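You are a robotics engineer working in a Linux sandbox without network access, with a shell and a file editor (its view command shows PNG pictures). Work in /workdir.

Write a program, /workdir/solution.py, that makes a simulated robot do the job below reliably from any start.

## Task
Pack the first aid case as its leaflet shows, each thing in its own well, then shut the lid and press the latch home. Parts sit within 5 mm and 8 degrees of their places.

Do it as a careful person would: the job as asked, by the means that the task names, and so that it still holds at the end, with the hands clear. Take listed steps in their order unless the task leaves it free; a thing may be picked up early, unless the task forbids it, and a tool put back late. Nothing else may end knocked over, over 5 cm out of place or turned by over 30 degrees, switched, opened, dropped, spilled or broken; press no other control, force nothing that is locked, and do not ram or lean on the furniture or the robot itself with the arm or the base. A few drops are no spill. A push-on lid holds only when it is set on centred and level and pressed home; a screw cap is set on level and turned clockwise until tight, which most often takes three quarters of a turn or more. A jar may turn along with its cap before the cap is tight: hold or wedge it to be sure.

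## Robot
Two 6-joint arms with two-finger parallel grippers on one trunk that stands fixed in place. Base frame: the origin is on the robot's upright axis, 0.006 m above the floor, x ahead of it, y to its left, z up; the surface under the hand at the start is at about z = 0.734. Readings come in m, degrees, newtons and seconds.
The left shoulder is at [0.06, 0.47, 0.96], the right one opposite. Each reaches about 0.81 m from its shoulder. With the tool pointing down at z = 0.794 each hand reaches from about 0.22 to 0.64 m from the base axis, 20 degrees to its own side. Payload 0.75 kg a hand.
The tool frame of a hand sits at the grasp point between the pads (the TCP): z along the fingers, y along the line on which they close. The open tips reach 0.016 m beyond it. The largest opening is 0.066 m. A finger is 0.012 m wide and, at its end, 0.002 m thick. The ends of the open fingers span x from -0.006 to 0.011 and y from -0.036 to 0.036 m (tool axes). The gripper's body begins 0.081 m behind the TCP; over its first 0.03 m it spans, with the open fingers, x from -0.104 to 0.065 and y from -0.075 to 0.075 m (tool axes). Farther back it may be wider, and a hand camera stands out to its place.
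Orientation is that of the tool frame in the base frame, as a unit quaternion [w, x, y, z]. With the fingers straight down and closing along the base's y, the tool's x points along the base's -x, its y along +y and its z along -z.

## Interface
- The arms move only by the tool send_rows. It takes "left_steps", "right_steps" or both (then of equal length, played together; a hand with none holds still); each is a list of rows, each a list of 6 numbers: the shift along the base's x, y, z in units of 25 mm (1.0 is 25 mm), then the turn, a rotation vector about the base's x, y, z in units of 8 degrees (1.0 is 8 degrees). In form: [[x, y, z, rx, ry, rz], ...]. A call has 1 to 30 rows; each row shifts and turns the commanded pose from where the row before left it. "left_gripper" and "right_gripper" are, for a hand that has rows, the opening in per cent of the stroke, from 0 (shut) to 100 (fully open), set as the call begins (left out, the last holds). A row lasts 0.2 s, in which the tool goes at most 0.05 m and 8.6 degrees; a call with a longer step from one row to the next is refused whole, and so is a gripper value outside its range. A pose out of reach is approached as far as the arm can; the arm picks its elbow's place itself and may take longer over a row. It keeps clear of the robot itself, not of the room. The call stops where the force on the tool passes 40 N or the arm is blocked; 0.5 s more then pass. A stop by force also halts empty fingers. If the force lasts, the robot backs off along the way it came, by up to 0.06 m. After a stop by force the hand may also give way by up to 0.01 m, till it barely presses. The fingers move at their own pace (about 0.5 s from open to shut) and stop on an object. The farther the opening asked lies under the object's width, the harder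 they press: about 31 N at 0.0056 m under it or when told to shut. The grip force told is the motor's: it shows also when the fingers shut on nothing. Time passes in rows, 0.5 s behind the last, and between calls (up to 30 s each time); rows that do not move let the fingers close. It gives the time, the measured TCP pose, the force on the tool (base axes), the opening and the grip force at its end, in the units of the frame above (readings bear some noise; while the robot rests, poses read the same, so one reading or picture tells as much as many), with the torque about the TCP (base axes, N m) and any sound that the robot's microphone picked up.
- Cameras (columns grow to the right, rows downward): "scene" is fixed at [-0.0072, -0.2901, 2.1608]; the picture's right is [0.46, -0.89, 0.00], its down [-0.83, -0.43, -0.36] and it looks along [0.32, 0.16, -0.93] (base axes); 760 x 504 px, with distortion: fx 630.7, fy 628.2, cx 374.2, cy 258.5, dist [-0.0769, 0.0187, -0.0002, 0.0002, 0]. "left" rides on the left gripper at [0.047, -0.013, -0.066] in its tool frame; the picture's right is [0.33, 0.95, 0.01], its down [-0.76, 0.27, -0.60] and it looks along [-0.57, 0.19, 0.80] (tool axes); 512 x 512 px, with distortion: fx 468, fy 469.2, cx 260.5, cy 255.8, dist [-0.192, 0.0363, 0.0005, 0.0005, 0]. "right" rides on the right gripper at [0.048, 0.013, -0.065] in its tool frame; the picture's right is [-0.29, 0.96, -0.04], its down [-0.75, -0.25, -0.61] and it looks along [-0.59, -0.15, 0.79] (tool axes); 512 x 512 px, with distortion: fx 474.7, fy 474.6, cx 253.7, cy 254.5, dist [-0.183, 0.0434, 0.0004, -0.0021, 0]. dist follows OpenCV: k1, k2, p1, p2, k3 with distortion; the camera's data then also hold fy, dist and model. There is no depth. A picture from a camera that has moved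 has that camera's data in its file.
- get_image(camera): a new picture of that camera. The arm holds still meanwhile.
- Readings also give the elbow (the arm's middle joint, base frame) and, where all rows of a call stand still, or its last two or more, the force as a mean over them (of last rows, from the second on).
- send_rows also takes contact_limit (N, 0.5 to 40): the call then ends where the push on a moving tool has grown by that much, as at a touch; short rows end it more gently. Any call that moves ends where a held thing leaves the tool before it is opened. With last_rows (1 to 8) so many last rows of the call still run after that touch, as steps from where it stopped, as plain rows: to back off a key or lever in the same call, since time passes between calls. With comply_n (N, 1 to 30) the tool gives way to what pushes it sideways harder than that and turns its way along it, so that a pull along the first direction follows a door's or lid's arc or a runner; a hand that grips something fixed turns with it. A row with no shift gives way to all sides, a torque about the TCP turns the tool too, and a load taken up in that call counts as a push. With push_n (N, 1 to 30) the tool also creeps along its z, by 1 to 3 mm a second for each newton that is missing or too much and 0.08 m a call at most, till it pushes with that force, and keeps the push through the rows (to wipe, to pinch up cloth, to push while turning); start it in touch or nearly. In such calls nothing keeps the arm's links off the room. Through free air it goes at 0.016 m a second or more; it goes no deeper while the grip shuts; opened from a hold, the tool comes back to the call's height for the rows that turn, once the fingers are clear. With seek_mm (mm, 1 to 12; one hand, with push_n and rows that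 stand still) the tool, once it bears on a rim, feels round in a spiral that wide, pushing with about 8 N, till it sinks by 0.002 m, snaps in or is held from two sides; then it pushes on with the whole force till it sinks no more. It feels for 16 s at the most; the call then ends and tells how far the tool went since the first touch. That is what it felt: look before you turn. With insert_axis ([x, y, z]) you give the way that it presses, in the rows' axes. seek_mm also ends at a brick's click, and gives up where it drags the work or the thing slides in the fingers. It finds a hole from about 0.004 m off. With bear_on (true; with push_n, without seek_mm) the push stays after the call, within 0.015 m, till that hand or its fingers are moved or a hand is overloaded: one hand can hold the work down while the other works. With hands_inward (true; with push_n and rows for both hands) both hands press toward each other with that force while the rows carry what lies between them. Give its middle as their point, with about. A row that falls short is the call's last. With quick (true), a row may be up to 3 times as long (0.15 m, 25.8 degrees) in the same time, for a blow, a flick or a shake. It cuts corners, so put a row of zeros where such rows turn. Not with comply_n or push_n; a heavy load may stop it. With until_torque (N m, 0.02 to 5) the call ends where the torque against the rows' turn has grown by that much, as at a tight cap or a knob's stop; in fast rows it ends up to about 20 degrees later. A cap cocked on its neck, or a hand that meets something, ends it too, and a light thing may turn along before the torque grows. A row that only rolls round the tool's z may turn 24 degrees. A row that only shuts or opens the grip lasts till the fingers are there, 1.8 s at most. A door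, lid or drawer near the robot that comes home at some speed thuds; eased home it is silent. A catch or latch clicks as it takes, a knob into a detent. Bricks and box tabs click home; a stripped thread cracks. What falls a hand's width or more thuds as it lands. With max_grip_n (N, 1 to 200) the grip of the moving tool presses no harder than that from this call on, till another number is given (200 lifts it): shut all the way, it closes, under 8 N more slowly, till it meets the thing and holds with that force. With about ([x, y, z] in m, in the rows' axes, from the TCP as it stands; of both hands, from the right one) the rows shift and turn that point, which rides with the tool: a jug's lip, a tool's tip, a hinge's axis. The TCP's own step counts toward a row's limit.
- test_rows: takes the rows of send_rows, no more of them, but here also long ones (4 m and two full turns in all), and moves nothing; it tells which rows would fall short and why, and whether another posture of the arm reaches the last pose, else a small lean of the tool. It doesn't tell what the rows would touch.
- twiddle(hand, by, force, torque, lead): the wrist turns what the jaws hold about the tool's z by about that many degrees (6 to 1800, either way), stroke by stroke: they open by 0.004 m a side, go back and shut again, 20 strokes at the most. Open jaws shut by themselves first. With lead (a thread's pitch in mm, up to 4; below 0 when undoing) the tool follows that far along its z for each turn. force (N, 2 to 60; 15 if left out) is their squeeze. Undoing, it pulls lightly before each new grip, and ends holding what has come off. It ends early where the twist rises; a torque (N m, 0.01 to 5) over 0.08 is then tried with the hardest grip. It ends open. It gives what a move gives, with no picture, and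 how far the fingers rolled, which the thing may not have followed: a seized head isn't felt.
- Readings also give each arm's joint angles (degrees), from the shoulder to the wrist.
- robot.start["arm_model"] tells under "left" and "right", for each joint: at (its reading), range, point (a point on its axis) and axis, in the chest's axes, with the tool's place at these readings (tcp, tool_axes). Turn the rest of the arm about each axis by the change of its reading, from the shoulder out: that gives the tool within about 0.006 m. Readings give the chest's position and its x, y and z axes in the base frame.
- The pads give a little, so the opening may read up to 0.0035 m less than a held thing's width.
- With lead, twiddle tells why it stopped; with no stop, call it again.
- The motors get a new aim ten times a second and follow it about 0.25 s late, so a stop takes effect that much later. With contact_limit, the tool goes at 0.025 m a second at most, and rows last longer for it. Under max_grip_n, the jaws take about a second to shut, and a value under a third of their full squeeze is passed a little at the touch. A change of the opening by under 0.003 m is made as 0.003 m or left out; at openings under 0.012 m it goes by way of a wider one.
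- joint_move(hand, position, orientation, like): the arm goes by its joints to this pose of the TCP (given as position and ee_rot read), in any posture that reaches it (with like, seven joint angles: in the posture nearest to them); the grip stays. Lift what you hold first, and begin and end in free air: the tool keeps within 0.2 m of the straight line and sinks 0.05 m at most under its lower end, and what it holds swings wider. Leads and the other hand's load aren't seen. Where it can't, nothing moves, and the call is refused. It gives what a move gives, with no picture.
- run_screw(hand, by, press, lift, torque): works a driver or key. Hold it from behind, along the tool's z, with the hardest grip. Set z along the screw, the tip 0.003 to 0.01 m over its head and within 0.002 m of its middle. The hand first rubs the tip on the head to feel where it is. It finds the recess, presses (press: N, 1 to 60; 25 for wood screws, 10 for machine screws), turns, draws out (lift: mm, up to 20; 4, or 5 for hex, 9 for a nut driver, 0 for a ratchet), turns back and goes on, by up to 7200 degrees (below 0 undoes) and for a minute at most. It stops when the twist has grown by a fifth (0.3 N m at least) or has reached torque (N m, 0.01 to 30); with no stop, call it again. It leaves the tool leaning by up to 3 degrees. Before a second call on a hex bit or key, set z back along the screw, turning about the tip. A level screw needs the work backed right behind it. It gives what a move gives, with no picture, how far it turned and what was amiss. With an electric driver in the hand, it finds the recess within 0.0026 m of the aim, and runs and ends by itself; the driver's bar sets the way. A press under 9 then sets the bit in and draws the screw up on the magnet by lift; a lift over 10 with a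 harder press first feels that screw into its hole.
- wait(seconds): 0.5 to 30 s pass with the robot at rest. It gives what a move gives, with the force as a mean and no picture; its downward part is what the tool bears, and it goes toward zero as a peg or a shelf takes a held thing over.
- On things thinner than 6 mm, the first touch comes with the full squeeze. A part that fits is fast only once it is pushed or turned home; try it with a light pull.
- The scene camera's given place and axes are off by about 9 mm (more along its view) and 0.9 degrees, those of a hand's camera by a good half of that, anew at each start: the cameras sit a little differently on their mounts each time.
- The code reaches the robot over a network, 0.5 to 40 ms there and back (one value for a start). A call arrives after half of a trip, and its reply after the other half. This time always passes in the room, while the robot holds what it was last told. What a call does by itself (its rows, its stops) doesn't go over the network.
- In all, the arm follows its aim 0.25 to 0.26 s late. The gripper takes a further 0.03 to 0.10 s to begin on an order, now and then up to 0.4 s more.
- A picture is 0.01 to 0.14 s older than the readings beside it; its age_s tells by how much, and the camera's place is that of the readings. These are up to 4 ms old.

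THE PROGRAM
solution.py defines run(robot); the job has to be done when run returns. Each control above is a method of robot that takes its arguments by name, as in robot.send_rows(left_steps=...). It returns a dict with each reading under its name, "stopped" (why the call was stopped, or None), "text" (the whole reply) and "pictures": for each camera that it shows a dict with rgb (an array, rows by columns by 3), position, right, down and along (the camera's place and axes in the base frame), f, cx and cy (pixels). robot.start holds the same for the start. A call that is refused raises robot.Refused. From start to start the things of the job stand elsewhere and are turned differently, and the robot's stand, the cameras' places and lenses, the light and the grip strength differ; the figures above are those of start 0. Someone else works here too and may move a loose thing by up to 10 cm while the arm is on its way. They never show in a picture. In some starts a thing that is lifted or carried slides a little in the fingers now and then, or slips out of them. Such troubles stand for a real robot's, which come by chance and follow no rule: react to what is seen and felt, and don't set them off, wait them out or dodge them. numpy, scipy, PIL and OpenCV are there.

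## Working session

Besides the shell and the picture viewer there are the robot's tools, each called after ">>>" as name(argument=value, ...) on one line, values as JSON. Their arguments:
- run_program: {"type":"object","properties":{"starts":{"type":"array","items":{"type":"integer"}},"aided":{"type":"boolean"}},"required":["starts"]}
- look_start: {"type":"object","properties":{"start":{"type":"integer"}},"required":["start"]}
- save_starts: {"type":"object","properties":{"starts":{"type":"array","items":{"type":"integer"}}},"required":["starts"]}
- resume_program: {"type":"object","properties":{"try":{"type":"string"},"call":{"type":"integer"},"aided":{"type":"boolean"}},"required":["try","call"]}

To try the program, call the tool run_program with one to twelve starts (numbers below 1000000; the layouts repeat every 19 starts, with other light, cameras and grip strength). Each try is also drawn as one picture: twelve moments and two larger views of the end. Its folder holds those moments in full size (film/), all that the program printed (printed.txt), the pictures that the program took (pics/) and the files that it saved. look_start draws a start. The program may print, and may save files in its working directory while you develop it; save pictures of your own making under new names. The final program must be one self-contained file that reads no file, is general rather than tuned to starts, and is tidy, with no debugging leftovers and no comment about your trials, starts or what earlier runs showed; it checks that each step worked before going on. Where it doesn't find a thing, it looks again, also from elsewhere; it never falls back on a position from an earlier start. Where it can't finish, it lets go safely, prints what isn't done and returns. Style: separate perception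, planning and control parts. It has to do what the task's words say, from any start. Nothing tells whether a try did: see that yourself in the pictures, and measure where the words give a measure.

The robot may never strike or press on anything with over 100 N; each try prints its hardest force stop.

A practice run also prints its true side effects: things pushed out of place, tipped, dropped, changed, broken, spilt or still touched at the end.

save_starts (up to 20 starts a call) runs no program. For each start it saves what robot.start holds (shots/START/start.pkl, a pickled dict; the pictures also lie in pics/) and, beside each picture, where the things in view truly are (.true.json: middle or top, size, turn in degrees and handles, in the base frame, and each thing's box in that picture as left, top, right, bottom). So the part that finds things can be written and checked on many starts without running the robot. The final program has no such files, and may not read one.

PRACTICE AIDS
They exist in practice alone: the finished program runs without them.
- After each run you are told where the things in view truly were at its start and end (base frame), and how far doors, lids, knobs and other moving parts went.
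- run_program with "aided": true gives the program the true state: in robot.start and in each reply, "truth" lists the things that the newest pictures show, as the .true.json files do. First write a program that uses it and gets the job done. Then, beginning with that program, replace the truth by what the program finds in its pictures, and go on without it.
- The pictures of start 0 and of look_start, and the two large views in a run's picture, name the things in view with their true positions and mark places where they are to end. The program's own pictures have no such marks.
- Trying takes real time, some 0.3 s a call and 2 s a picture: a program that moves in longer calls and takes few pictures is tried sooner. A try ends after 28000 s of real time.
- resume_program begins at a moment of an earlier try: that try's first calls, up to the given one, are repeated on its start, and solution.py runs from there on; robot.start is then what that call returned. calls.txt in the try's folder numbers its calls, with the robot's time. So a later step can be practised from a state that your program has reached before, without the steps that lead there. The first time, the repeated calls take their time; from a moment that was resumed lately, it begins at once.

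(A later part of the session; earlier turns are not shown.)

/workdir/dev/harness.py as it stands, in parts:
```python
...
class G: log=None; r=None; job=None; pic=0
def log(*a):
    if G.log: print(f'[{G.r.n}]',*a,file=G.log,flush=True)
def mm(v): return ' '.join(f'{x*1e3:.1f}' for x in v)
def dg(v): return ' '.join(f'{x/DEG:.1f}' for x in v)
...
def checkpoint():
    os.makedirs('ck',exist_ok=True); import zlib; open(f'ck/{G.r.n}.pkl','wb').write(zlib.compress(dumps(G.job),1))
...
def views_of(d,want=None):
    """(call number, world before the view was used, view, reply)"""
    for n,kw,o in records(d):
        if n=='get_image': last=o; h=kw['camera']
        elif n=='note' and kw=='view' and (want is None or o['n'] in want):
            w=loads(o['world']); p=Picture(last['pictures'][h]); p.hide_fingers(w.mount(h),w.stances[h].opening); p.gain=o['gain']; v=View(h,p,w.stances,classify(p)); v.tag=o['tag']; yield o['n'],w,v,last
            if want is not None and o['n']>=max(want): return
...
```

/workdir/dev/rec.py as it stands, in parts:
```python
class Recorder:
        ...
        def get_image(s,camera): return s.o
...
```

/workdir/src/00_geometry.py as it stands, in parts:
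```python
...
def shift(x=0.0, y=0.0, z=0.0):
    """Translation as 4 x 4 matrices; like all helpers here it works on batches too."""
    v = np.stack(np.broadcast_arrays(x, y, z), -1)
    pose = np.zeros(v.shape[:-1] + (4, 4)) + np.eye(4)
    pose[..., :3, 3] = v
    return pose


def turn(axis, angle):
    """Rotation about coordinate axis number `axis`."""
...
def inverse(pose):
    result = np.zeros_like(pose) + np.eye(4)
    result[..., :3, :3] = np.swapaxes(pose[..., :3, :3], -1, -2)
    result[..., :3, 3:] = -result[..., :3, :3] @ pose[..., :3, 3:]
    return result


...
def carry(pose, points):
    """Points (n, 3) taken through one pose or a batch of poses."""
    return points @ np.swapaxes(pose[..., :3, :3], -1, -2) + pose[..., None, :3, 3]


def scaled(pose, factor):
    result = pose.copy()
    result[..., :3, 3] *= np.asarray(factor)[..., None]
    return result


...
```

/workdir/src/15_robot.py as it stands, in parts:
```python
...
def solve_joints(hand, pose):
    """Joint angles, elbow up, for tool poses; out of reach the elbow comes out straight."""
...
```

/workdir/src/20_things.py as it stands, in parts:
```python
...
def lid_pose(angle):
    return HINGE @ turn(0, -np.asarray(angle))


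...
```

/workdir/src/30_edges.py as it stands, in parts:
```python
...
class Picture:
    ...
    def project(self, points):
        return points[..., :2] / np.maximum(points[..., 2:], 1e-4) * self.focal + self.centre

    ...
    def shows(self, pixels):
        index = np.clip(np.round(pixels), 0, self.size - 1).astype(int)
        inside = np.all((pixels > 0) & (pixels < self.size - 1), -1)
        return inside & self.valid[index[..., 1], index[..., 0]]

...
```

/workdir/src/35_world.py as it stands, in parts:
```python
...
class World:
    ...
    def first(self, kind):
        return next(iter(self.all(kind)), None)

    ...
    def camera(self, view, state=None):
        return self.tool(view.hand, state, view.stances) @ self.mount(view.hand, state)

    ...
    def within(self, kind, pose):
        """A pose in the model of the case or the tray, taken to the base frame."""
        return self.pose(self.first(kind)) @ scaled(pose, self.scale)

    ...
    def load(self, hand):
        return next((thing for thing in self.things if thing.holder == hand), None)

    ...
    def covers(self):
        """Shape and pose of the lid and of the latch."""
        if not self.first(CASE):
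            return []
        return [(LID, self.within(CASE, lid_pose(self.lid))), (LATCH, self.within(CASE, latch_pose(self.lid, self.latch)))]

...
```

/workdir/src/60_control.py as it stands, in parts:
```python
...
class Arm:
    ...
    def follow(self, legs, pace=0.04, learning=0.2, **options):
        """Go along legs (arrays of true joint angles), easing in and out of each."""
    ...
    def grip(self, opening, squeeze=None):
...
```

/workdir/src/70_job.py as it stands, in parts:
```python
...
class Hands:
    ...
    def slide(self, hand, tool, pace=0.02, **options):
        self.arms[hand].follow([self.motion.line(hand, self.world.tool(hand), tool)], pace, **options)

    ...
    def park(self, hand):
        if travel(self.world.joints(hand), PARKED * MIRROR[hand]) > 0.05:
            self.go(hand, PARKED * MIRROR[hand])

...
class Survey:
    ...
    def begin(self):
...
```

```bash
cd /workdir && cat dev/harness.py dev/lib.py dev/mock.py dev/t_mock.py dev/t_plan.py tmp/stub.py; ls runs
```

```text
import io,traceback
class Pk(pickle.Pickler):
    def persistent_id(s,o):
        if isinstance(o,Kind): return ('k',o.name)
        if isinstance(o,Seat): return ('s',SEATS.index(o))
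        if isinstance(o,type) and globals().get(o.__name__) is o: return ('c',o.__name__)
        if isinstance(o,Recorder): return ('r',0)
class Up(pickle.Unpickler):
    def persistent_load(s,p): return {'k':KINDS,'s':SEATS,'c':globals(),'r':[getattr(s,'robot',None)]}[p[0]][p[1]]
def dumps(o): f=io.BytesIO(); Pk(f).dump(o); return f.getvalue()
def loads(b,robot=None): u=Up(io.BytesIO(b)); u.robot=robot; return u.load()
def snap(w):
    L=w.lenses; w.lenses=None; b=dumps(w); w.lenses=L; return b
class G: log=None; r=None; job=None; pic=0
def log(*a):
    if G.log: print(f'[{G.r.n}]',*a,file=G.log,flush=True)
def mm(v): return ' '.join(f'{x*1e3:.1f}' for x in v)
def dg(v): return ' '.join(f'{x/DEG:.1f}' for x in v)
def st6(T): s=to_step(T); return f'({mm(s[:3])} | {dg(s[3:])})'
def short(k): return {'small':k.name[6:10],'first':'case','lift ':'tray','plast':'reel','red b':'pot'}.get(k.name[:5],k.name[:5].strip())
def hook(cls,name):
    def deco(f):
        old=getattr(cls,name); setattr(cls,name,lambda s,*a,**k:f(old,s,*a,**k))
    return deco
def install():
    @hook(Eyes,'take')
    def _(old,s,hand):
        v=old(s,hand); G.r.note('view',dict(n=G.r.n,world=snap(s.world),gain=v.picture.gain.copy(),tag=sys._getframe(2).f_code.co_name)); log('PIC',hand[0],*[f.name for f in traceback.extract_stack()[:-2] if ('70_' in f.filename or '80_' in f.filename) and f.name!='look_at'][-2:]); return v
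    @hook(Eyes,'examine')
    def _(old,s,v,t,*a):
        m=old(s,v,t,*a)
        if m and sys._getframe(2).f_code.co_name not in('_try','suppose') and sys._getframe(3).f_code.co_name!='suppose' and (t.holder or t.kind is CASE or m.score<.3 or m.surprise>4 or t is getattr(G,'thing',0)): log(f'   {short(t.kind)} sc {m.score:.2f} col {m.colour:.2f} sh {m.share:.2f} n {m.count} sur {m.surprise:.1f}')
        return m
    @hook(Eyes,'suppose')
    def _(old,s,V,t,p,sp):
        r=old(s,V,t,p,sp); log(f'   suppose {len(V)} {r[0]:.2f}',mm((r[1]-p)[:3,3]),dg([twist(t.kind,r[1],p)])); return r
    @hook(Arm,'follow')
    def _(old,s,legs,*a,**k):
        q0=s.world.stances[s.hand].q; T0=s.world.tool(s.hand)
        try: old(s,legs,*a,**k)
        finally:
            T=tool_pose(s.hand,legs[-1][-1]); W=s.world.tool(s.hand); who=sys._getframe(3).f_code.co_name
            if who not in('look_at','park'): log(' move',s.hand[0],who,'by',mm(T[:3,3]-T0[:3,3]),'miss',mm(W[:3,3]-T[:3,3]),'|',dg(to_step(W@inverse(T))[3:]),'F',np.round(s.reply[s.hand+'_force']),'w',s.reply[s.hand+'_width'],s.reply['stopped'] or '',s.reply.get('sound') or '')
            G.r.note('follow',dict(h=s.hand,who=who,q0=q0,goal=legs[-1][-1],got=s.world.joints(s.hand),lead=s.lead))
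    @hook(Arm,'grip')
    def _(old,s,o,*a,**k):
        r=old(s,o,*a,**k); log(f' grip {s.hand[0]} {o*1e3:.1f} -> {r*1e3:.1f}',s.reply[s.hand+'_gripper_force'],s.reply.get('sound') or ''); return r
    @hook(Packer,'inspect_load')
    def _(old,s,h,*a):
        t=s.world.load(h); b=s.world.in_hand(t); r=old(s,h,*a); log(' load shift',st6(shift(*-PAD)@s.world.in_hand(t)@inverse(b)@shift(*PAD))); return r
    @hook(Packer,'witness')
    def _(old,s,h,seat,*a):
        w=s.world; t=w.load(h); f=lambda:inverse(w.holder_pose(seat))@w.pose(t); b=f(); r=old(s,h,seat,*a); log(' witness shift',mm(f()[:3,3]-b[:3,3]),'|',dg(to_step(f()@inverse(b))[3:])); return r
    @hook(Packer,'let_go')
    def _(old,s,m,seat):
        w=s.world
        if seat: H=inverse(w.holder_pose(seat)); log(' release at',mm((H@w.pose(m.thing)-H@w.seat_pose(seat))[:3,3]),dg([twist(m.thing.kind,w.pose(m.thing),w.seat_pose(seat))]),'tilt',dg([np.arccos(-w.tool(m.hand)[2,2])]))
        return old(s,m,seat)
    @hook(Packer,'carry_out')
    def _(old,s,m):
        w=s.world; checkpoint(); G.thing=m.thing; txt=f'{short(m.thing.kind)} {m.hand[0]} {"seat" if isinstance(m.goal,Seat) else "spot"} c{m.cost:.0f}'; log('MOVE',txt,'grip',st6(m.grip),'cpu',round(time.process_time())); n=G.r.n
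        try: old(s,m)
        finally:
            if isinstance(m.goal,Seat) and m.thing in w.things: H=inverse(w.holder_pose(m.goal)); txt+=' ['+mm((H@w.pose(m.thing)-H@w.seat_pose(m.goal))[:3,3])+' / '+dg([twist(m.thing.kind,w.pose(m.thing),w.seat_pose(m.goal))])+']'
            log('DONE',txt,repr(sys.exc_info()[1] or ''))
def checkpoint():
    os.makedirs('ck',exist_ok=True); import zlib; open(f'ck/{G.r.n}.pkl','wb').write(zlib.compress(dumps(G.job),1))
def load_job(d,n,robot=None):
    import zlib; return loads(zlib.decompress(open(f'/workdir/runs/{d}/ck/{n}.pkl','rb').read()),robot)
def begin(robot,resume=None):
    G.r=Recorder(robot); G.log=open('log.txt','w'); install()
    if resume: G.job=load_job(*resume,G.r); G.r.n=resume[1]; refresh(G.job)
    else: G.job=Job(G.r)
    return G.job
def views_of(d,want=None):
    """(call number, world before the view was used, view, reply)"""
    for n,kw,o in records(d):
        if n=='get_image': last=o; h=kw['camera']
        elif n=='note' and kw=='view' and (want is None or o['n'] in want):
            w=loads(o['world']); p=Picture(last['pictures'][h]); p.hide_fingers(w.mount(h),w.stances[h].opening); p.gain=o['gain']; v=View(h,p,w.stances,classify(p)); v.tag=o['tag']; yield o['n'],w,v,last
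            if want is not None and o['n']>=max(want): return
def survey_report(w,s):
    """errors of found things against the truth, after removing the best rigid plane motion"""
    T=[(KINDS[t['name']],item_pose(t,s)) for t in truths(s) if t['name'] in KINDS]; P=[]
    for t in w.things:
        c=[p for k,p in T if k is t.kind]
        if c: P.append((t,w.pose(t),min(c,key=lambda p:np.linalg.norm((p-w.pose(t))[:2,3]))))
    if not P: return 'nothing'
    d=np.array([(a-b)[:3,3] for t,a,b in P]); m=np.median(d,0)
    out=f'n {len(w.things)} scale {w.scale-SC[s%19]:+.3f} med {mm(m)} '
    for (t,a,b),e in zip(P,d-m):
        if np.linalg.norm(e)>.005 or twist(t.kind,a,b)>3*DEG: out+=f'{short(t.kind)} {np.linalg.norm(e)*1e3:.0f}/{twist(t.kind,a,b)/DEG:.0f} '
    return out+' missing '+','.join(short(k) for k in w.missing())
def start_no(): return int(os.getcwd().split('start')[-1])
def refresh(job):
    """give an old checkpoint the parts that the code has gained since"""
    if not hasattr(job,'case_planner'): job.case_planner=CasePlanner(job.world,job.planner)
    job.setbacks=0
    if not hasattr(job.packer,'widths'):
        job.packer.widths=dict.fromkeys(HANDS,.03)
        for h,a in job.hands.arms.items():
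            q=job.world.stances[h].q; old=tool_pose(h,q-np.array([0,.18,.04,.6,.3,0])*DEG*weight_torques(h,q)+np.array([.16,1.08,.3,.14,.18,.17])*DEG*a.lead); new=a._command(q,a.lead); a.command=a.command@inverse(old)@new; a.learning=1.
    for a in job.hands.arms.values(): a.gripped=getattr(a,'gripped',None)
def cached_case_moves(job,key):
    f=f'/workdir/tmp/casemoves_{key}.pkl'; w=job.world
    if not os.path.exists(f): ms=job.case_planner.moves(); open(f,'wb').write(dumps([(w.things.index(m.thing),m) for m in ms]))
    ms=loads(open(f,'rb').read())
    for i,m in ms: m.thing=w.things[i]
    return [m for i,m in ms]
import sys,os,pickle,time,json,glob,functools
os.environ['OMP_NUM_THREADS']=os.environ['OPENBLAS_NUM_THREADS']='1'
for _f in sorted(glob.glob('/workdir/src/*.py')): exec(compile(open(_f).read(),_f,'exec'))
np.set_printoptions(suppress=True,linewidth=200,precision=3)
SC=[1.0339,1.0125,0.9924,0.969,0.973,0.9887,0.9441,0.9869,0.939,0.9576,1.0191,0.9761,0.9829,0.9842,0.9451,0.9663,0.9483,0.971,0.9623]
exec(open('/workdir/dev/data.py').read())
exec(open('/workdir/dev/rec.py').read())
exec(compile(open('/workdir/dev/harness.py').read(),'harness','exec'))
class FakeRobot:
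    """ideal arms: the commanded pose minus the servo model"""
    def __init__(s,job): s.job=job; s.n=0; s.cmd={h:job.hands.arms[h].command for h in HANDS}; s.q={h:job.world.stances[h].q for h in HANDS}; s.w={h:job.world.stances[h].opening for h in HANDS}; s.width=0; s.rows=0
    def note(s,*a): pass
    def send_rows(s,**k):
        s.n+=1; o=dict(stopped=None)
        for h in HANDS:
            for r in k.get(h+'_steps',[]):
                r=np.array(r); s.rows+=1; assert np.linalg.norm(r[:3])<=2 and np.linalg.norm(r[3:])<=8.6/8
                c=s.cmd[h]; s.cmd[h]=shift(*c[:3,3]+r[:3]*.025)@to_pose(np.r_[0,0,0,r[3:]*8*DEG])@scaled(c,0)
                qc=solve_joints(h,s.cmd[h]); q=qc
                for _ in range(4): q=qc+SAG*weight_torques(h,q)-FRICTION*s.job.hands.arms[h].lead
                s.q[h]=q
            if h+'_gripper' in k: s.w[h]=k[h+'_gripper']/100*STROKE or s.width
            T=tool_pose(h,s.q[h]); o.update({h+'_position':T[:3,3],h+'_ee_rot':np.roll(Rotation.from_matrix(T[:3,:3]).as_quat(),1),h+'_width':s.w[h],h+'_force':[0,0,0],h+'_gripper_force':0})
        return o
def mock(job,logname='/workdir/tmp/mock.txt'):
    global checkpoint
    r=G.r=FakeRobot(job); G.job=job; G.log=open(logname,'w'); checkpoint=lambda:None
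    for a in job.hands.arms.values(): a.robot=r
    if not hasattr(G,'mocked'):
        G.mocked=1; install()
        def take(s,h): G.pic+=1; return View(h,s.world.lenses[h],s.world.stances)
        Eyes.take=take; Eyes.suppose=lambda s,V,t,p,sp:(.7,p); Eyes.confirm=Eyes.certain=lambda s,v,t,*a:True
        @hook(Packer,'seize')
        def _(old,s,m): G.r.width=m.width; return old(s,m)
    return r
def first_ck(d): return min(int(f[:-4]) for f in os.listdir(f'/workdir/runs/{d}/ck'))
def surveyed(d):
    job=load_job(d,first_ck(d)); w=job.world; w.unknown=0; s=int(d.split('start')[1])
    for k in w.missing():
        for t in truths(s):
            if t['name']==k.name and all(np.linalg.norm(w.pose(o)[:2,3]-t['centre'][:2])>.03 for o in w.all(k)): p=item_pose(t,s); p[2,3]=w.table+k.rests[0][2,3]*w.scale; w.add(k,p,ON_TABLE); break
    refresh(job); return job
exec(open('/workdir/dev/lib.py').read()); exec(open('/workdir/dev/mock.py').read())
for d in sys.argv[1:]:
    d=d.split('/')[-1]; job=surveyed(d); w=job.world; r=mock(job,f'/workdir/tmp/mock_{d}.txt'); t0=time.time(); G.pic=0
    try:
        for m in cached_case_moves(job,d): job.packer.carry_out(m)
        while not all(w.filled(s) for s in SEATS):
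            for m in job.next_moves(): job.packer.carry_out(m)
    except Setback as e: print(d,short(m.thing.kind),e,[f.name for f in traceback.extract_tb(e.__traceback__) if 'src' in f.filename]); open(f'/workdir/tmp/stuck_{d}.pkl','wb').write(dumps((job.world,m)))
    print(d,'calls',r.n,'rows',r.rows,'pics',G.pic,'cpu',round(time.time()-t0),flush=True)
exec(open('/workdir/dev/lib.py').read())
def first_ck(d): return min(int(f[:-4]) for f in os.listdir(f'/workdir/runs/{d}/ck'))
@hook(CasePlanner,'_rehearse')
def _(old,s,*a):
    global out
    r=old(s,*a); out+=f'{r[0]:.0f},'; return r
for d in sys.argv[1:]:
    d=d.split('/')[-1]; job=load_job(d,first_ck(d)); w=job.world; w.unknown=0; P=job.planner; C=CasePlanner(w,P); s=int(d.split('start')[1]); out=d+' '
    for k in w.missing():
        for t in truths(s):
            if t['name']==k.name and all(np.linalg.norm(w.pose(o)[:2,3]-t['centre'][:2])>.03 for o in w.all(k)): p=item_pose(t,s); p[2,3]=w.table+k.rests[0][2,3]*w.scale; w.add(k,p,ON_TABLE); break
    def do(m):
        global out
        seat=m.goal if isinstance(m.goal,Seat) else None; tilt=np.arccos(-(w.pose(m.thing)@m.grip)[2,2])/DEG; p0=w.pose(m.thing)
        if seat: w.put(m.thing,w.seat_pose(seat),ON_TABLE,w.first(seat.holder)); m.thing.seat=seat
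        else: w.put(m.thing,m.goal,ON_TABLE)
        out+=f'{short(m.thing.kind)}{"" if seat else "*"}:{m.hand[0]}{m.cost:.0f} '
        if m.thing.kind is CASE: out+=f'({mm((m.goal-p0)[:2,3])} {dg([to_step(m.goal@inverse(p0))[5]])}) '
    t0=time.time()
    for m in C.moves(): do(m)
    out+=f'[{time.time()-t0:.0f}s] '
    for _ in range(22):
        if all(w.filled(x) for x in SEATS): break
        m=P.packing_move()
        if not m: open(f'/workdir/tmp/stuck_{s}.pkl','wb').write(dumps(job))
        if not m: out+='F!'; m=P.freeing_move()
        if not m:
            out+='C!'; ms=C.moves(P.pairs()); m=ms and ms.pop()
            for x in ms: do(x)
        if not m: out+='STUCK'; break
        do(m)
    print(out,f'[{time.time()-t0:.0f}s]',flush=True)
exec(open('/workdir/dev/lib.py').read())
PATIENCE=2
def run(robot):
    job=begin(robot,('018_start1',456)); w=job.world
    try: job.persist(job.pack)
    except Exception as e: print(repr(e)[:100]); log(traceback.format_exc())
    checkpoint(); print(G.r.n,round(time.process_time()))
002_start1
003_start1
004_start1
005_start1
005_start11
005_start18
005_start9
006_start19
006_start21
006_start23
006_start25
006_start27
006_start29
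006_start31
006_start32
006_start35
006_start36
007_start15
007_start18
008_start1
008_start9
009_start39
009_start47
010_start0
010_start1
010_start2
010_start3
010_start4
010_start5
011_start1
012_start1
013_start1
014_start1
015_start1
016_start1
017_start1
018_start1
019_start1
020_start1
021_start1
022_start1
```

```bash
cd /workdir && cp tmp/stub.py solution.py && ls runs/020_start1 runs/020_start1/film && cat dev/show.py dev/data.py && python3 -c "
import json
d=json.load(open('shots/1/pics/000_scene.true.json'))
print(type(d))
for t in (d if isinstance(d,list) else d.get('things',d)):
    if 'case' in t['name'] or 'lid' in t['name'] or 'latch' in t['name'] or 'handle' in t['name']: print(t)
"
```

```text
runs/020_start1:
calls.txt
ck
film
film.png
log.txt
pics
printed.txt
rec.pkl
solution.py

runs/020_start1/film:
00_652s.png
01_687s.png
02_724s.png
03_763s.png
04_808s.png
05_855s.png
06_905s.png
07_953s.png
08_1005s.png
09_1063s.png
10_1120s.png
11_1154s.png
# show.py dir n[:thing] ... -> tmp/show.png  (believed model in blue, fitted in green/red)
exec(open('/workdir/dev/lib.py').read())
def overlay(w,v,names=None,z=2,crop=True):
    im=cv2.resize(np.clip(v.picture.raw*v.picture.gain,0,255).astype(np.uint8)[...,::-1],None,fx=z,fy=z,interpolation=cv2.INTER_CUBIC); P=[]
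    E=Eyes(None,w)
    for t in w.things:
        if names and short(t.kind) not in names: continue
        m=E.examine(v,t)
        if not m: continue
        P.append(m.pixels)
        for p,k in zip(m.pixels,m.weight): cv2.circle(im,tuple(int(x) for x in ((p+.5)*z-.5)*16),12,(0,int(255*min(1,k*2)),int(255*(1-min(1,k*2)))),-1,cv2.LINE_AA,4)
        cv2.putText(im,f'{m.score:.2f}/{m.colour:.2f}',tuple((m.pixels.min(0)*z).astype(int)),0,.45,(255,0,0))
    if names and P and crop:
        P=np.vstack(P)*z; c=(P.max(0)+P.min(0))/2; r=np.ptp(P,axis=0).max()/2+25*z
        im=cv2.getRectSubPix(im,(int(2*r),int(2*r)),tuple(c))
    return im
def sheet(ims,size=560,cols=3,name='show'):
    ims=[cv2.resize(i,(size,size),interpolation=cv2.INTER_AREA) for i in ims]; cols=min(cols,len(ims)); ims+=[0*ims[0]]*(-len(ims)%cols)
    cv2.imwrite(f'/workdir/tmp/{name}.png',np.vstack([np.hstack(ims[i:i+cols]) for i in range(0,len(ims),cols)]))
if __name__=='__main__':
    ims=[]; size=480
    for a in sys.argv[1:]:
        if 'start' in a: d=a; continue
        if a.startswith('-s'): size=int(a[2:]); continue
        n,*names=a.split(':')
        for n,w,v,o in views_of(d,[int(n)]): im=cv2.resize(overlay(w,v,names,3),(size,size),interpolation=cv2.INTER_AREA); cv2.putText(im,f'{n} {v.hand}',(5,15),0,.5,(0,0,255)); ims.append(im)
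    sheet(ims,size)
import glob
def all_pics(pats=('runs/005_*','runs/006_*','runs/004_*')):
    for pat in pats:
        for d in sorted(glob.glob('/workdir/'+pat)):
            s=int(d.split('start')[-1]); st,log=pickle.load(open(d+'/log.pkl','rb'))
            for i,l in enumerate(log):
                if l['kind']=='pic' and l['h']!='scene': yield s,i,st,l
def truth_pose(t):
    if 'corners' in t:
        c=np.array(t['corners']); e=[c[1]-c[0]+c[2]-c[3],c[2]-c[1]+c[3]-c[0]]; a=max(e,key=np.linalg.norm); L=np.linalg.norm(a)/2
        return shift(*t['centre'])@turn(2,heading(a))@turn(1,np.pi/2)@shift(0,0,-L/2)
    return shift(t['centre'][0],t['centre'][1],t['foot_top_z'][0])@turn(2,t['yaw']*DEG)
import functools
@functools.cache
def truths(s):
    T={}
    for c in('scene','left','right'):
        for t in json.load(open(f'/workdir/shots/{s%19}/pics/000_{c}.true.json'))['things']: T[t['name'],tuple(t['centre'])]=t
    return list(T.values())
KINDS={k.name:k for k in (CASE,TRAY,POT,REEL,WHITE_CARTON,PURPLE_CARTON,YELLOW_CARTON,SALINE,ANTISEPTIC,LONG_BANDAGE,SHORT_BANDAGE)}
def item_pose(t,s):
    k=KINDS[t['name']]
    if 'corners' in t:
        c=np.array(t['corners']); a=max([c[1]-c[0]+c[2]-c[3],c[2]-c[1]+c[3]-c[0]],key=np.linalg.norm)
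        return shift(*t['centre'])@turn(2,heading(a))@turn(1,np.pi/2)
    return truth_pose(t)@scaled(k.rests[0],SC[s%19])
def campose(c):
    T=np.eye(4); T[:3,:3]=Rotation.from_matrix(np.array([c['right'],c['down'],c['along']]).T).as_matrix(); T[:3,3]=c['position']; return T
def rpose(o,h):
    T=shift(*o[h+'_position']); T[:3,:3]=Rotation.from_quat(o[h+'_ee_rot'],scalar_first=True).as_matrix(); return T
def true_world(s):
    st=pickle.load(open(f'/workdir/shots/{s%19}/start.pkl','rb'))
    w=World(st); w.stances={h:Stance(np.radians([12,-25,85,0,110,0])*MIRROR[h],np.zeros(6),STROKE) for h in HANDS}
    T=truths(s); w.state[SCALE]=SC[s%19]; w.state[HEIGHT]=np.median([t['foot_top_z'][0] for t in T if 'foot_top_z' in t])
    for t in T:
        if t['name'] in KINDS: w.add(KINDS[t['name']],item_pose(t,s),doubt(1,1,.3,.3,.3,1))
    return w
<class 'dict'>
{'name': 'first aid case', 'centre': [0.46, -0.057, 0.784], 'size': [0.269, 0.178, 0.097], 'yaw': -80.0, 'tilt': 0, 'foot_top_z': [0.736, 0.832], 'box': [295, 224, 421, 311]}
{'name': 'case lid', 'centre': [0.601, -0.032, 0.907], 'handles': [[0.62, -0.114, 0.992]], 'moves': 'turns', 'axis': [-0.18, 0.98, 0.0], 'pivot': [0.543, -0.042, 0.835], 'now': 110.0, 'shut_open': [0.0, 110.0], 'box': [295, 157, 427, 230]}
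{'name': 'green latch', 'centre': [0.615, -0.029, 1.007], 'handles': [[0.617, -0.029, 1.026]], 'moves': 'turns', 'axis': [-0.18, 0.98, 0.0], 'pivot': [0.611, -0.03, 0.992], 'now': 70.0, 'shut_open': [0.0, 80.0], 'box': [341, 157, 380, 171]}
```

>>> resume_program(try="018_start1", call=456)

```text
start 1: the program ran to its end; ended at 1143 s after 78 calls; force stops 0; side effects: none; picture: runs/023_start1/film.png
truly, at the start (base frame, m): first aid case middle [0.46, -0.057, 0.784], turned -80.0 degrees; white dressing carton middle [0.505, -0.453, 0.754], turned 130.0 degrees; purple lozenge carton middle [0.364, 0.341, 0.761], turned -84.0 degrees; yellow plaster carton middle [0.547, 0.125, 0.775], turned 77.0 degrees; small saline bottle middle [0.421, 0.17, 0.795], turned 67.0 degrees; small antiseptic bottle middle [0.28, 0.094, 0.795], turned 39.0 degrees; red balm pot middle [0.525, -0.284, 0.758], turned 18.0 degrees; long crepe bandage middle [0.46, 0.305, 0.75]; long crepe bandage middle [0.26, 0.269, 0.75]; long crepe bandage middle [0.589, 0.304, 0.75]; lift out tray middle [0.401, -0.305, 0.75], turned -85.0 degrees; short crepe bandage middle [0.357, 0.263, 0.748]; plaster tape reel middle [0.565, -0.363, 0.749], turned -148.0 degrees; plaster tape reel middle [0.634, -0.154, 0.749], turned -99.0 degrees; case lid middle [0.601, -0.032, 0.907], turned to 110.0 degrees (shut 0.0, open 110.0); green latch middle [0.615, -0.029, 1.007], turned to 70.0 degrees (shut 0.0, open 80.0)
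truly, at the end (base frame, m): first aid case middle [0.404, -0.041, 0.784], turned -102.0 degrees; yellow plaster carton middle [0.39, -0.098, 0.78], turned 78.0 degrees; small saline bottle middle [0.416, -0.15, 0.8], turned 109.0 degrees; small antiseptic bottle middle [0.34, -0.134, 0.8], turned 53.0 degrees; long crepe bandage middle [0.45, -0.069, 0.79]; long crepe bandage middle [0.398, -0.054, 0.79]; long crepe bandage middle [0.348, -0.046, 0.79]; lift out tray middle [0.416, 0.028, 0.815], turned -102.0 degrees; short crepe bandage middle [0.409, -0.013, 0.818]; plaster tape reel middle [0.458, 0.038, 0.818], turned 158.0 degrees; plaster tape reel middle [0.383, 0.055, 0.818], turned -74.0 degrees; case lid middle [0.544, -0.072, 0.907], turned to 110.0 degrees (shut 0.0, open 110.0); green case handle middle [0.549, -0.075, 0.878], turned to 0.1 degrees (shut 0.0, open 90.0); green latch middle [0.558, -0.075, 1.007], turned to 70.0 degrees (shut 0.0, open 80.0)
truly, parts that move: case lid turns from 0 (shut) to 110 (open) degrees: 110 at the start, 110 to 110 on the way, 110 at the end; green latch turns from 0 (shut) to 80 (open) degrees: 70 at the start, 70 to 70 on the way, 70 at the end; green case handle turns from 0 (shut) to 90 (open) degrees: 0.1 at the start, 0.1 to 0.1 on the way, 0.1 at the end
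534 15
```

```bash
cd /workdir && grep -E "MOVE|DONE|grip|release" runs/023_start1/log.txt | cut -c1-150; python3 -c "
import numpy as np
c=np.array([.416,.028]); a=np.radians(-102); print(c+.0393*1.0125*np.array([np.cos(a),np.sin(a)]))"
```

```text
[456] MOVE short l seat c7 grip (-11.7 -0.0 -4.1 | 118.7 -0.0 135.3) cpu 1
[460]  grip l 52.0 -> 50.8 0.0 
[467]  grip l 21.5 -> 20.8 0.5 
[477]  release at 1.1 0.0 13.8 0.7 tilt 9.6
[478]  grip l 26.0 -> 26.0 0.1 
[480]  grip l 30.0 -> 29.8 0.0 
[482]  grip l 66.0 -> 66.0 0.1 
[484] DONE short l seat c7 [1.9 1.1 0.7 / 1.0] ''
[484] MOVE reel r seat c2 grip (4.0 -3.3 13.0 | -51.7 -142.1 -13.9) cpu 4
[488]  grip r 62.7 -> 62.9 0.1 
[493]  grip r -27.3 -> 37.2 19.4 
[504]  release at 0.6 0.6 5.4 0.3 tilt 30.2
[505]  grip r 54.7 -> 55.2 0.0 
[507]  grip r 66.0 -> 66.0 0.1 
[509] DONE reel r seat c2 [0.5 0.3 1.6 / 0.3] ''
[509] MOVE reel r seat c2 grip (8.7 0.0 16.3 | -0.0 -142.5 0.0) cpu 8
[514]  grip r 62.7 -> 62.9 0.0 
[519]  grip r -27.3 -> 37.2 19.5 
[529]  release at -0.2 -0.2 6.5 0.5 tilt 36.7
[530]  grip r 54.7 -> 55.2 0.1 
[532]  grip r 66.0 -> 66.0 0.1 
[534] DONE reel r seat c2 [0.6 0.2 1.2 / 0.3] ''
[ 0.40772693 -0.01092172]
```

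View /workdir/runs/023_start1/film.png

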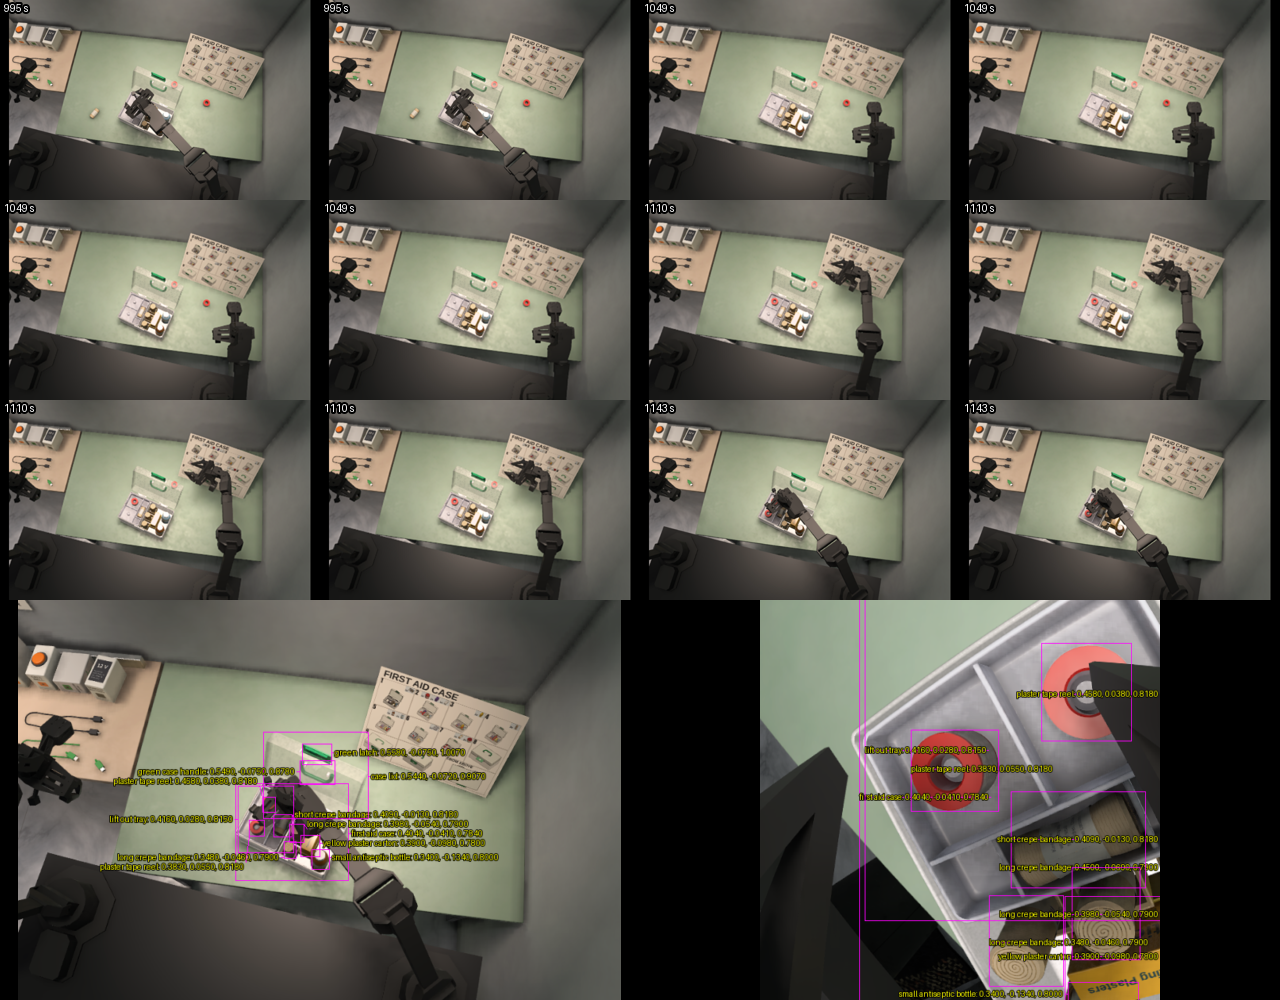

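```bash
cd /workdir && cat > tmp/lidpics.py <<'E'
exec(open('/workdir/dev/lib.py').read())
best=[]
for d in ['010_start0','010_start1','010_start2','010_start3','010_start4','010_start5']:
    for n,w,v,o in views_of(d):
        if not w.first(CASE): continue
        (s0,p0),(s,p)=w.covers(); L=carry(inverse(w.camera(v))@p,s.skin*w.scale); px=v.picture.project(L)
        if (L[:,2]>0.03).all() and v.picture.shows(px).mean()>.9:
            im=np.clip(v.picture.raw*v.picture.gain,0,255).astype(np.uint8)[...,::-1]
            best.append((L[:,2].mean(),d,n,im,px.mean(0))); best.sort(key=lambda b:b[0]); best=best[:6]
ims=[]
for z,d,n,im,c in best:
    print(round(z,3),d,n); ims.append(cv2.resize(im,(520,520)))
cv2.imwrite('tmp/show.png',np.vstack([np.hstack(ims[:3]),np.hstack(ims[3:])]))
E
python3 tmp/lidpics.py
```

```text
0.167 010_start2 78
0.171 010_start2 129
0.185 010_start2 76
0.214 010_start4 39
0.225 010_start1 58
0.232 010_start3 27
```

View /workdir/tmp/show.png

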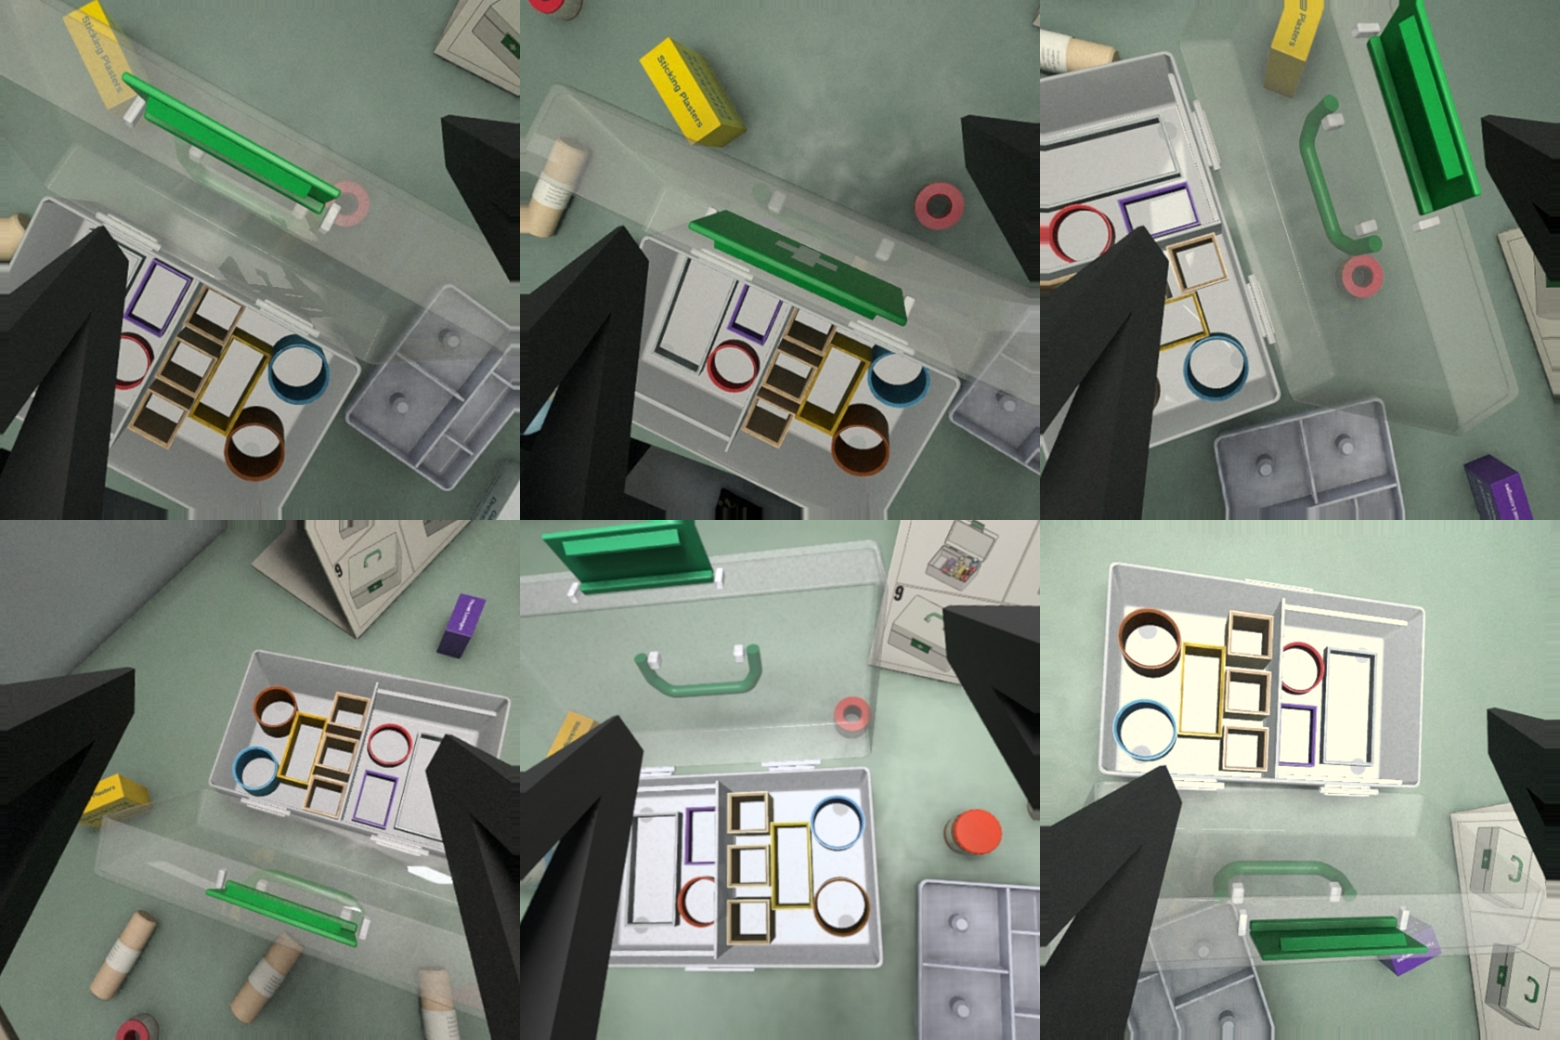

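```bash
cd /workdir && cat > solution.py <<'E'
exec(open('/workdir/dev/lib.py').read())
def tr(tag,h):
    o=G.r.get_image(camera='scene'); T={t['name']:t for t in o['truth']}; a=G.job.hands.arms[h].reply
    print(tag,[T[k].get('now') for k in ('case lid','green latch','green case handle') if k in T],T['first aid case']['centre'],T['first aid case']['yaw'],T['first aid case']['tilt'],np.round(a[h+'_force']),[l for l in a['text'].split('\n') if 'ound' in l or 'heard' in l])
def run(robot):
    job=begin(robot,('023_start1',534)); w=job.world; H=job.hands; h='right'
    try:
        H.park('left'); H.grip(h,0)
        def tool(a,y=-148):
            p=w.within(CASE,lid_pose(a*DEG)@shift(.085,y*MM,.043))[:3,3]
            return shift(*p)@scaled(w.within(CASE,np.eye(4)),0)@turn(2,np.pi)@DOWN@shift(-.0025,0,-.016)
        print(dg(solve_joints(h,tool(122))))
        H.go(h,solve_joints(h,shift(z=.05)@tool(122))); H.slide(h,tool(122)); tr('behind',h)
        a0=122
        for a in (105,95,85,75,60,45,30,15,5,0,-2):
            H.arms[h].follow([solve_joints(h,np.array([tool(b) for b in np.linspace(a0,a,5)[1:]]))],.008,0); a0=a
            tr(f'{a} miss {mm((w.tool(h)-tool(a))[:3,3])}',h)
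        H.slide(h,shift(z=.06)@w.tool(h)); tr('up',h)
    except Exception as e: print(repr(e)[:100]); log(traceback.format_exc())
    checkpoint(); print(G.r.n,round(time.process_time()))
E
```

```text
(no output)
```

>>> resume_program(try="023_start1", call=534, aided=true)

```text
start 1: the program ran to its end; ended at 1199 s after 30 calls; force stops 0; side effects: none; picture: runs/024_start1/film.png
truly, at the start (base frame, m): first aid case middle [0.46, -0.057, 0.784], turned -80.0 degrees; white dressing carton middle [0.505, -0.453, 0.754], turned 130.0 degrees; purple lozenge carton middle [0.364, 0.341, 0.761], turned -84.0 degrees; yellow plaster carton middle [0.547, 0.125, 0.775], turned 77.0 degrees; small saline bottle middle [0.421, 0.17, 0.795], turned 67.0 degrees; small antiseptic bottle middle [0.28, 0.094, 0.795], turned 39.0 degrees; red balm pot middle [0.525, -0.284, 0.758], turned 18.0 degrees; long crepe bandage middle [0.46, 0.305, 0.75]; long crepe bandage middle [0.26, 0.269, 0.75]; long crepe bandage middle [0.589, 0.304, 0.75]; lift out tray middle [0.401, -0.305, 0.75], turned -85.0 degrees; short crepe bandage middle [0.357, 0.263, 0.748]; plaster tape reel middle [0.565, -0.363, 0.749], turned -148.0 degrees; plaster tape reel middle [0.634, -0.154, 0.749], turned -99.0 degrees; case lid middle [0.601, -0.032, 0.907], turned to 110.0 degrees (shut 0.0, open 110.0); green latch middle [0.615, -0.029, 1.007], turned to 70.0 degrees (shut 0.0, open 80.0)
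truly, at the end (base frame, m): first aid case middle [0.381, 0.01, 0.784], turned -117.0 degrees; white dressing carton middle [0.421, 0.092, 0.759], turned -117.0 degrees; yellow plaster carton middle [0.351, -0.041, 0.78], turned 63.0 degrees; small saline bottle middle [0.367, -0.101, 0.8], turned 93.0 degrees; small antiseptic bottle middle [0.296, -0.064, 0.8], turned 31.0 degrees; long crepe bandage middle [0.419, -0.028, 0.79]; long crepe bandage middle [0.374, -0.001, 0.789]; long crepe bandage middle [0.326, 0.019, 0.79]; lift out tray middle [0.408, 0.074, 0.815], turned -117.0 degrees; short crepe bandage middle [0.386, 0.039, 0.818]; plaster tape reel middle [0.451, 0.076, 0.818], turned 141.0 degrees; plaster tape reel middle [0.383, 0.109, 0.818], turned -88.0 degrees; green case handle middle [0.4, -0.001, 0.881], turned to -0.0 degrees (shut 0.0, open 90.0); case lid middle [0.378, 0.011, 0.865], turned to -0.0 degrees (shut 0.0, open 110.0); green latch middle [0.29, 0.056, 0.844], turned to 67.5 degrees (shut 0.0, open 80.0)
truly, parts that move: case lid turns from 0 (shut) to 110 (open) degrees: 110 at the start, -0 to 110 on the way, -0 at the end; green latch turns from 0 (shut) to 80 (open) degrees: 70 at the start, 67.5 to 70 on the way, 67.5 at the end; green case handle turns from 0 (shut) to 90 (open) degrees: 0.1 at the start, 0 to 0.1 on the way, -0 at the end
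30.6 61.0 11.2 0.0 108.0 -46.9
behind [110.0, 69.9, 0.0] [0.403, -0.004, 0.807] -116.0 20 [-8. -9.  3.] []
105 miss -13.0 -7.2 -2.3 [-0.0, 67.5, -0.0] [0.381, 0.01, 0.784] -117.0 0 [15. 10.  1.] ['heard: thud']
95 miss -4.0 -1.5 4.6 [-0.0, 67.5, -0.0] [0.381, 0.01, 0.784] -117.0 0 [-0. -0. -5.] []
85 miss 0.0 -0.3 -0.2 [-0.0, 67.5, -0.0] [0.381, 0.01, 0.784] -117.0 0 [22. 17.  6.] []
75 miss -0.5 0.4 0.5 [-0.0, 67.5, -0.0] [0.381, 0.01, 0.784] -117.0 0 [20. 16.  7.] []
60 miss 0.6 0.3 -0.2 [-0.0, 67.5, -0.0] [0.381, 0.01, 0.784] -117.0 0 [16. 15.  4.] []
45 miss 0.6 -0.6 0.1 [-0.0, 67.5, -0.0] [0.381, 0.01, 0.784] -117.0 0 [13. 14.  3.] []
30 miss 0.1 0.5 0.3 [-0.0, 67.5, -0.0] [0.381, 0.01, 0.784] -117.0 0 [12. 13.  2.] []
15 miss 0.6 1.1 0.3 [-0.0, 67.5, -0.0] [0.381, 0.01, 0.784] -117.0 0 [6. 9. 1.] []
5 miss -0.2 1.3 0.7 [-0.0, 67.5, -0.0] [0.381, 0.01, 0.784] -117.0 0 [1. 1. 5.] []
0 miss 0.6 0.7 1.4 [-0.0, 67.5, -0.0] [0.381, 0.01, 0.784] -117.0 0 [1. 2. 5.] []
-2 miss 0.5 -0.0 1.0 [-0.0, 67.5, -0.0] [0.381, 0.01, 0.784] -117.0 0 [3. 2. 8.] []
up [-0.0, 67.5, -0.0] [0.381, 0.01, 0.784] -117.0 0 [ 1.  1. -6.] []
564 2
```

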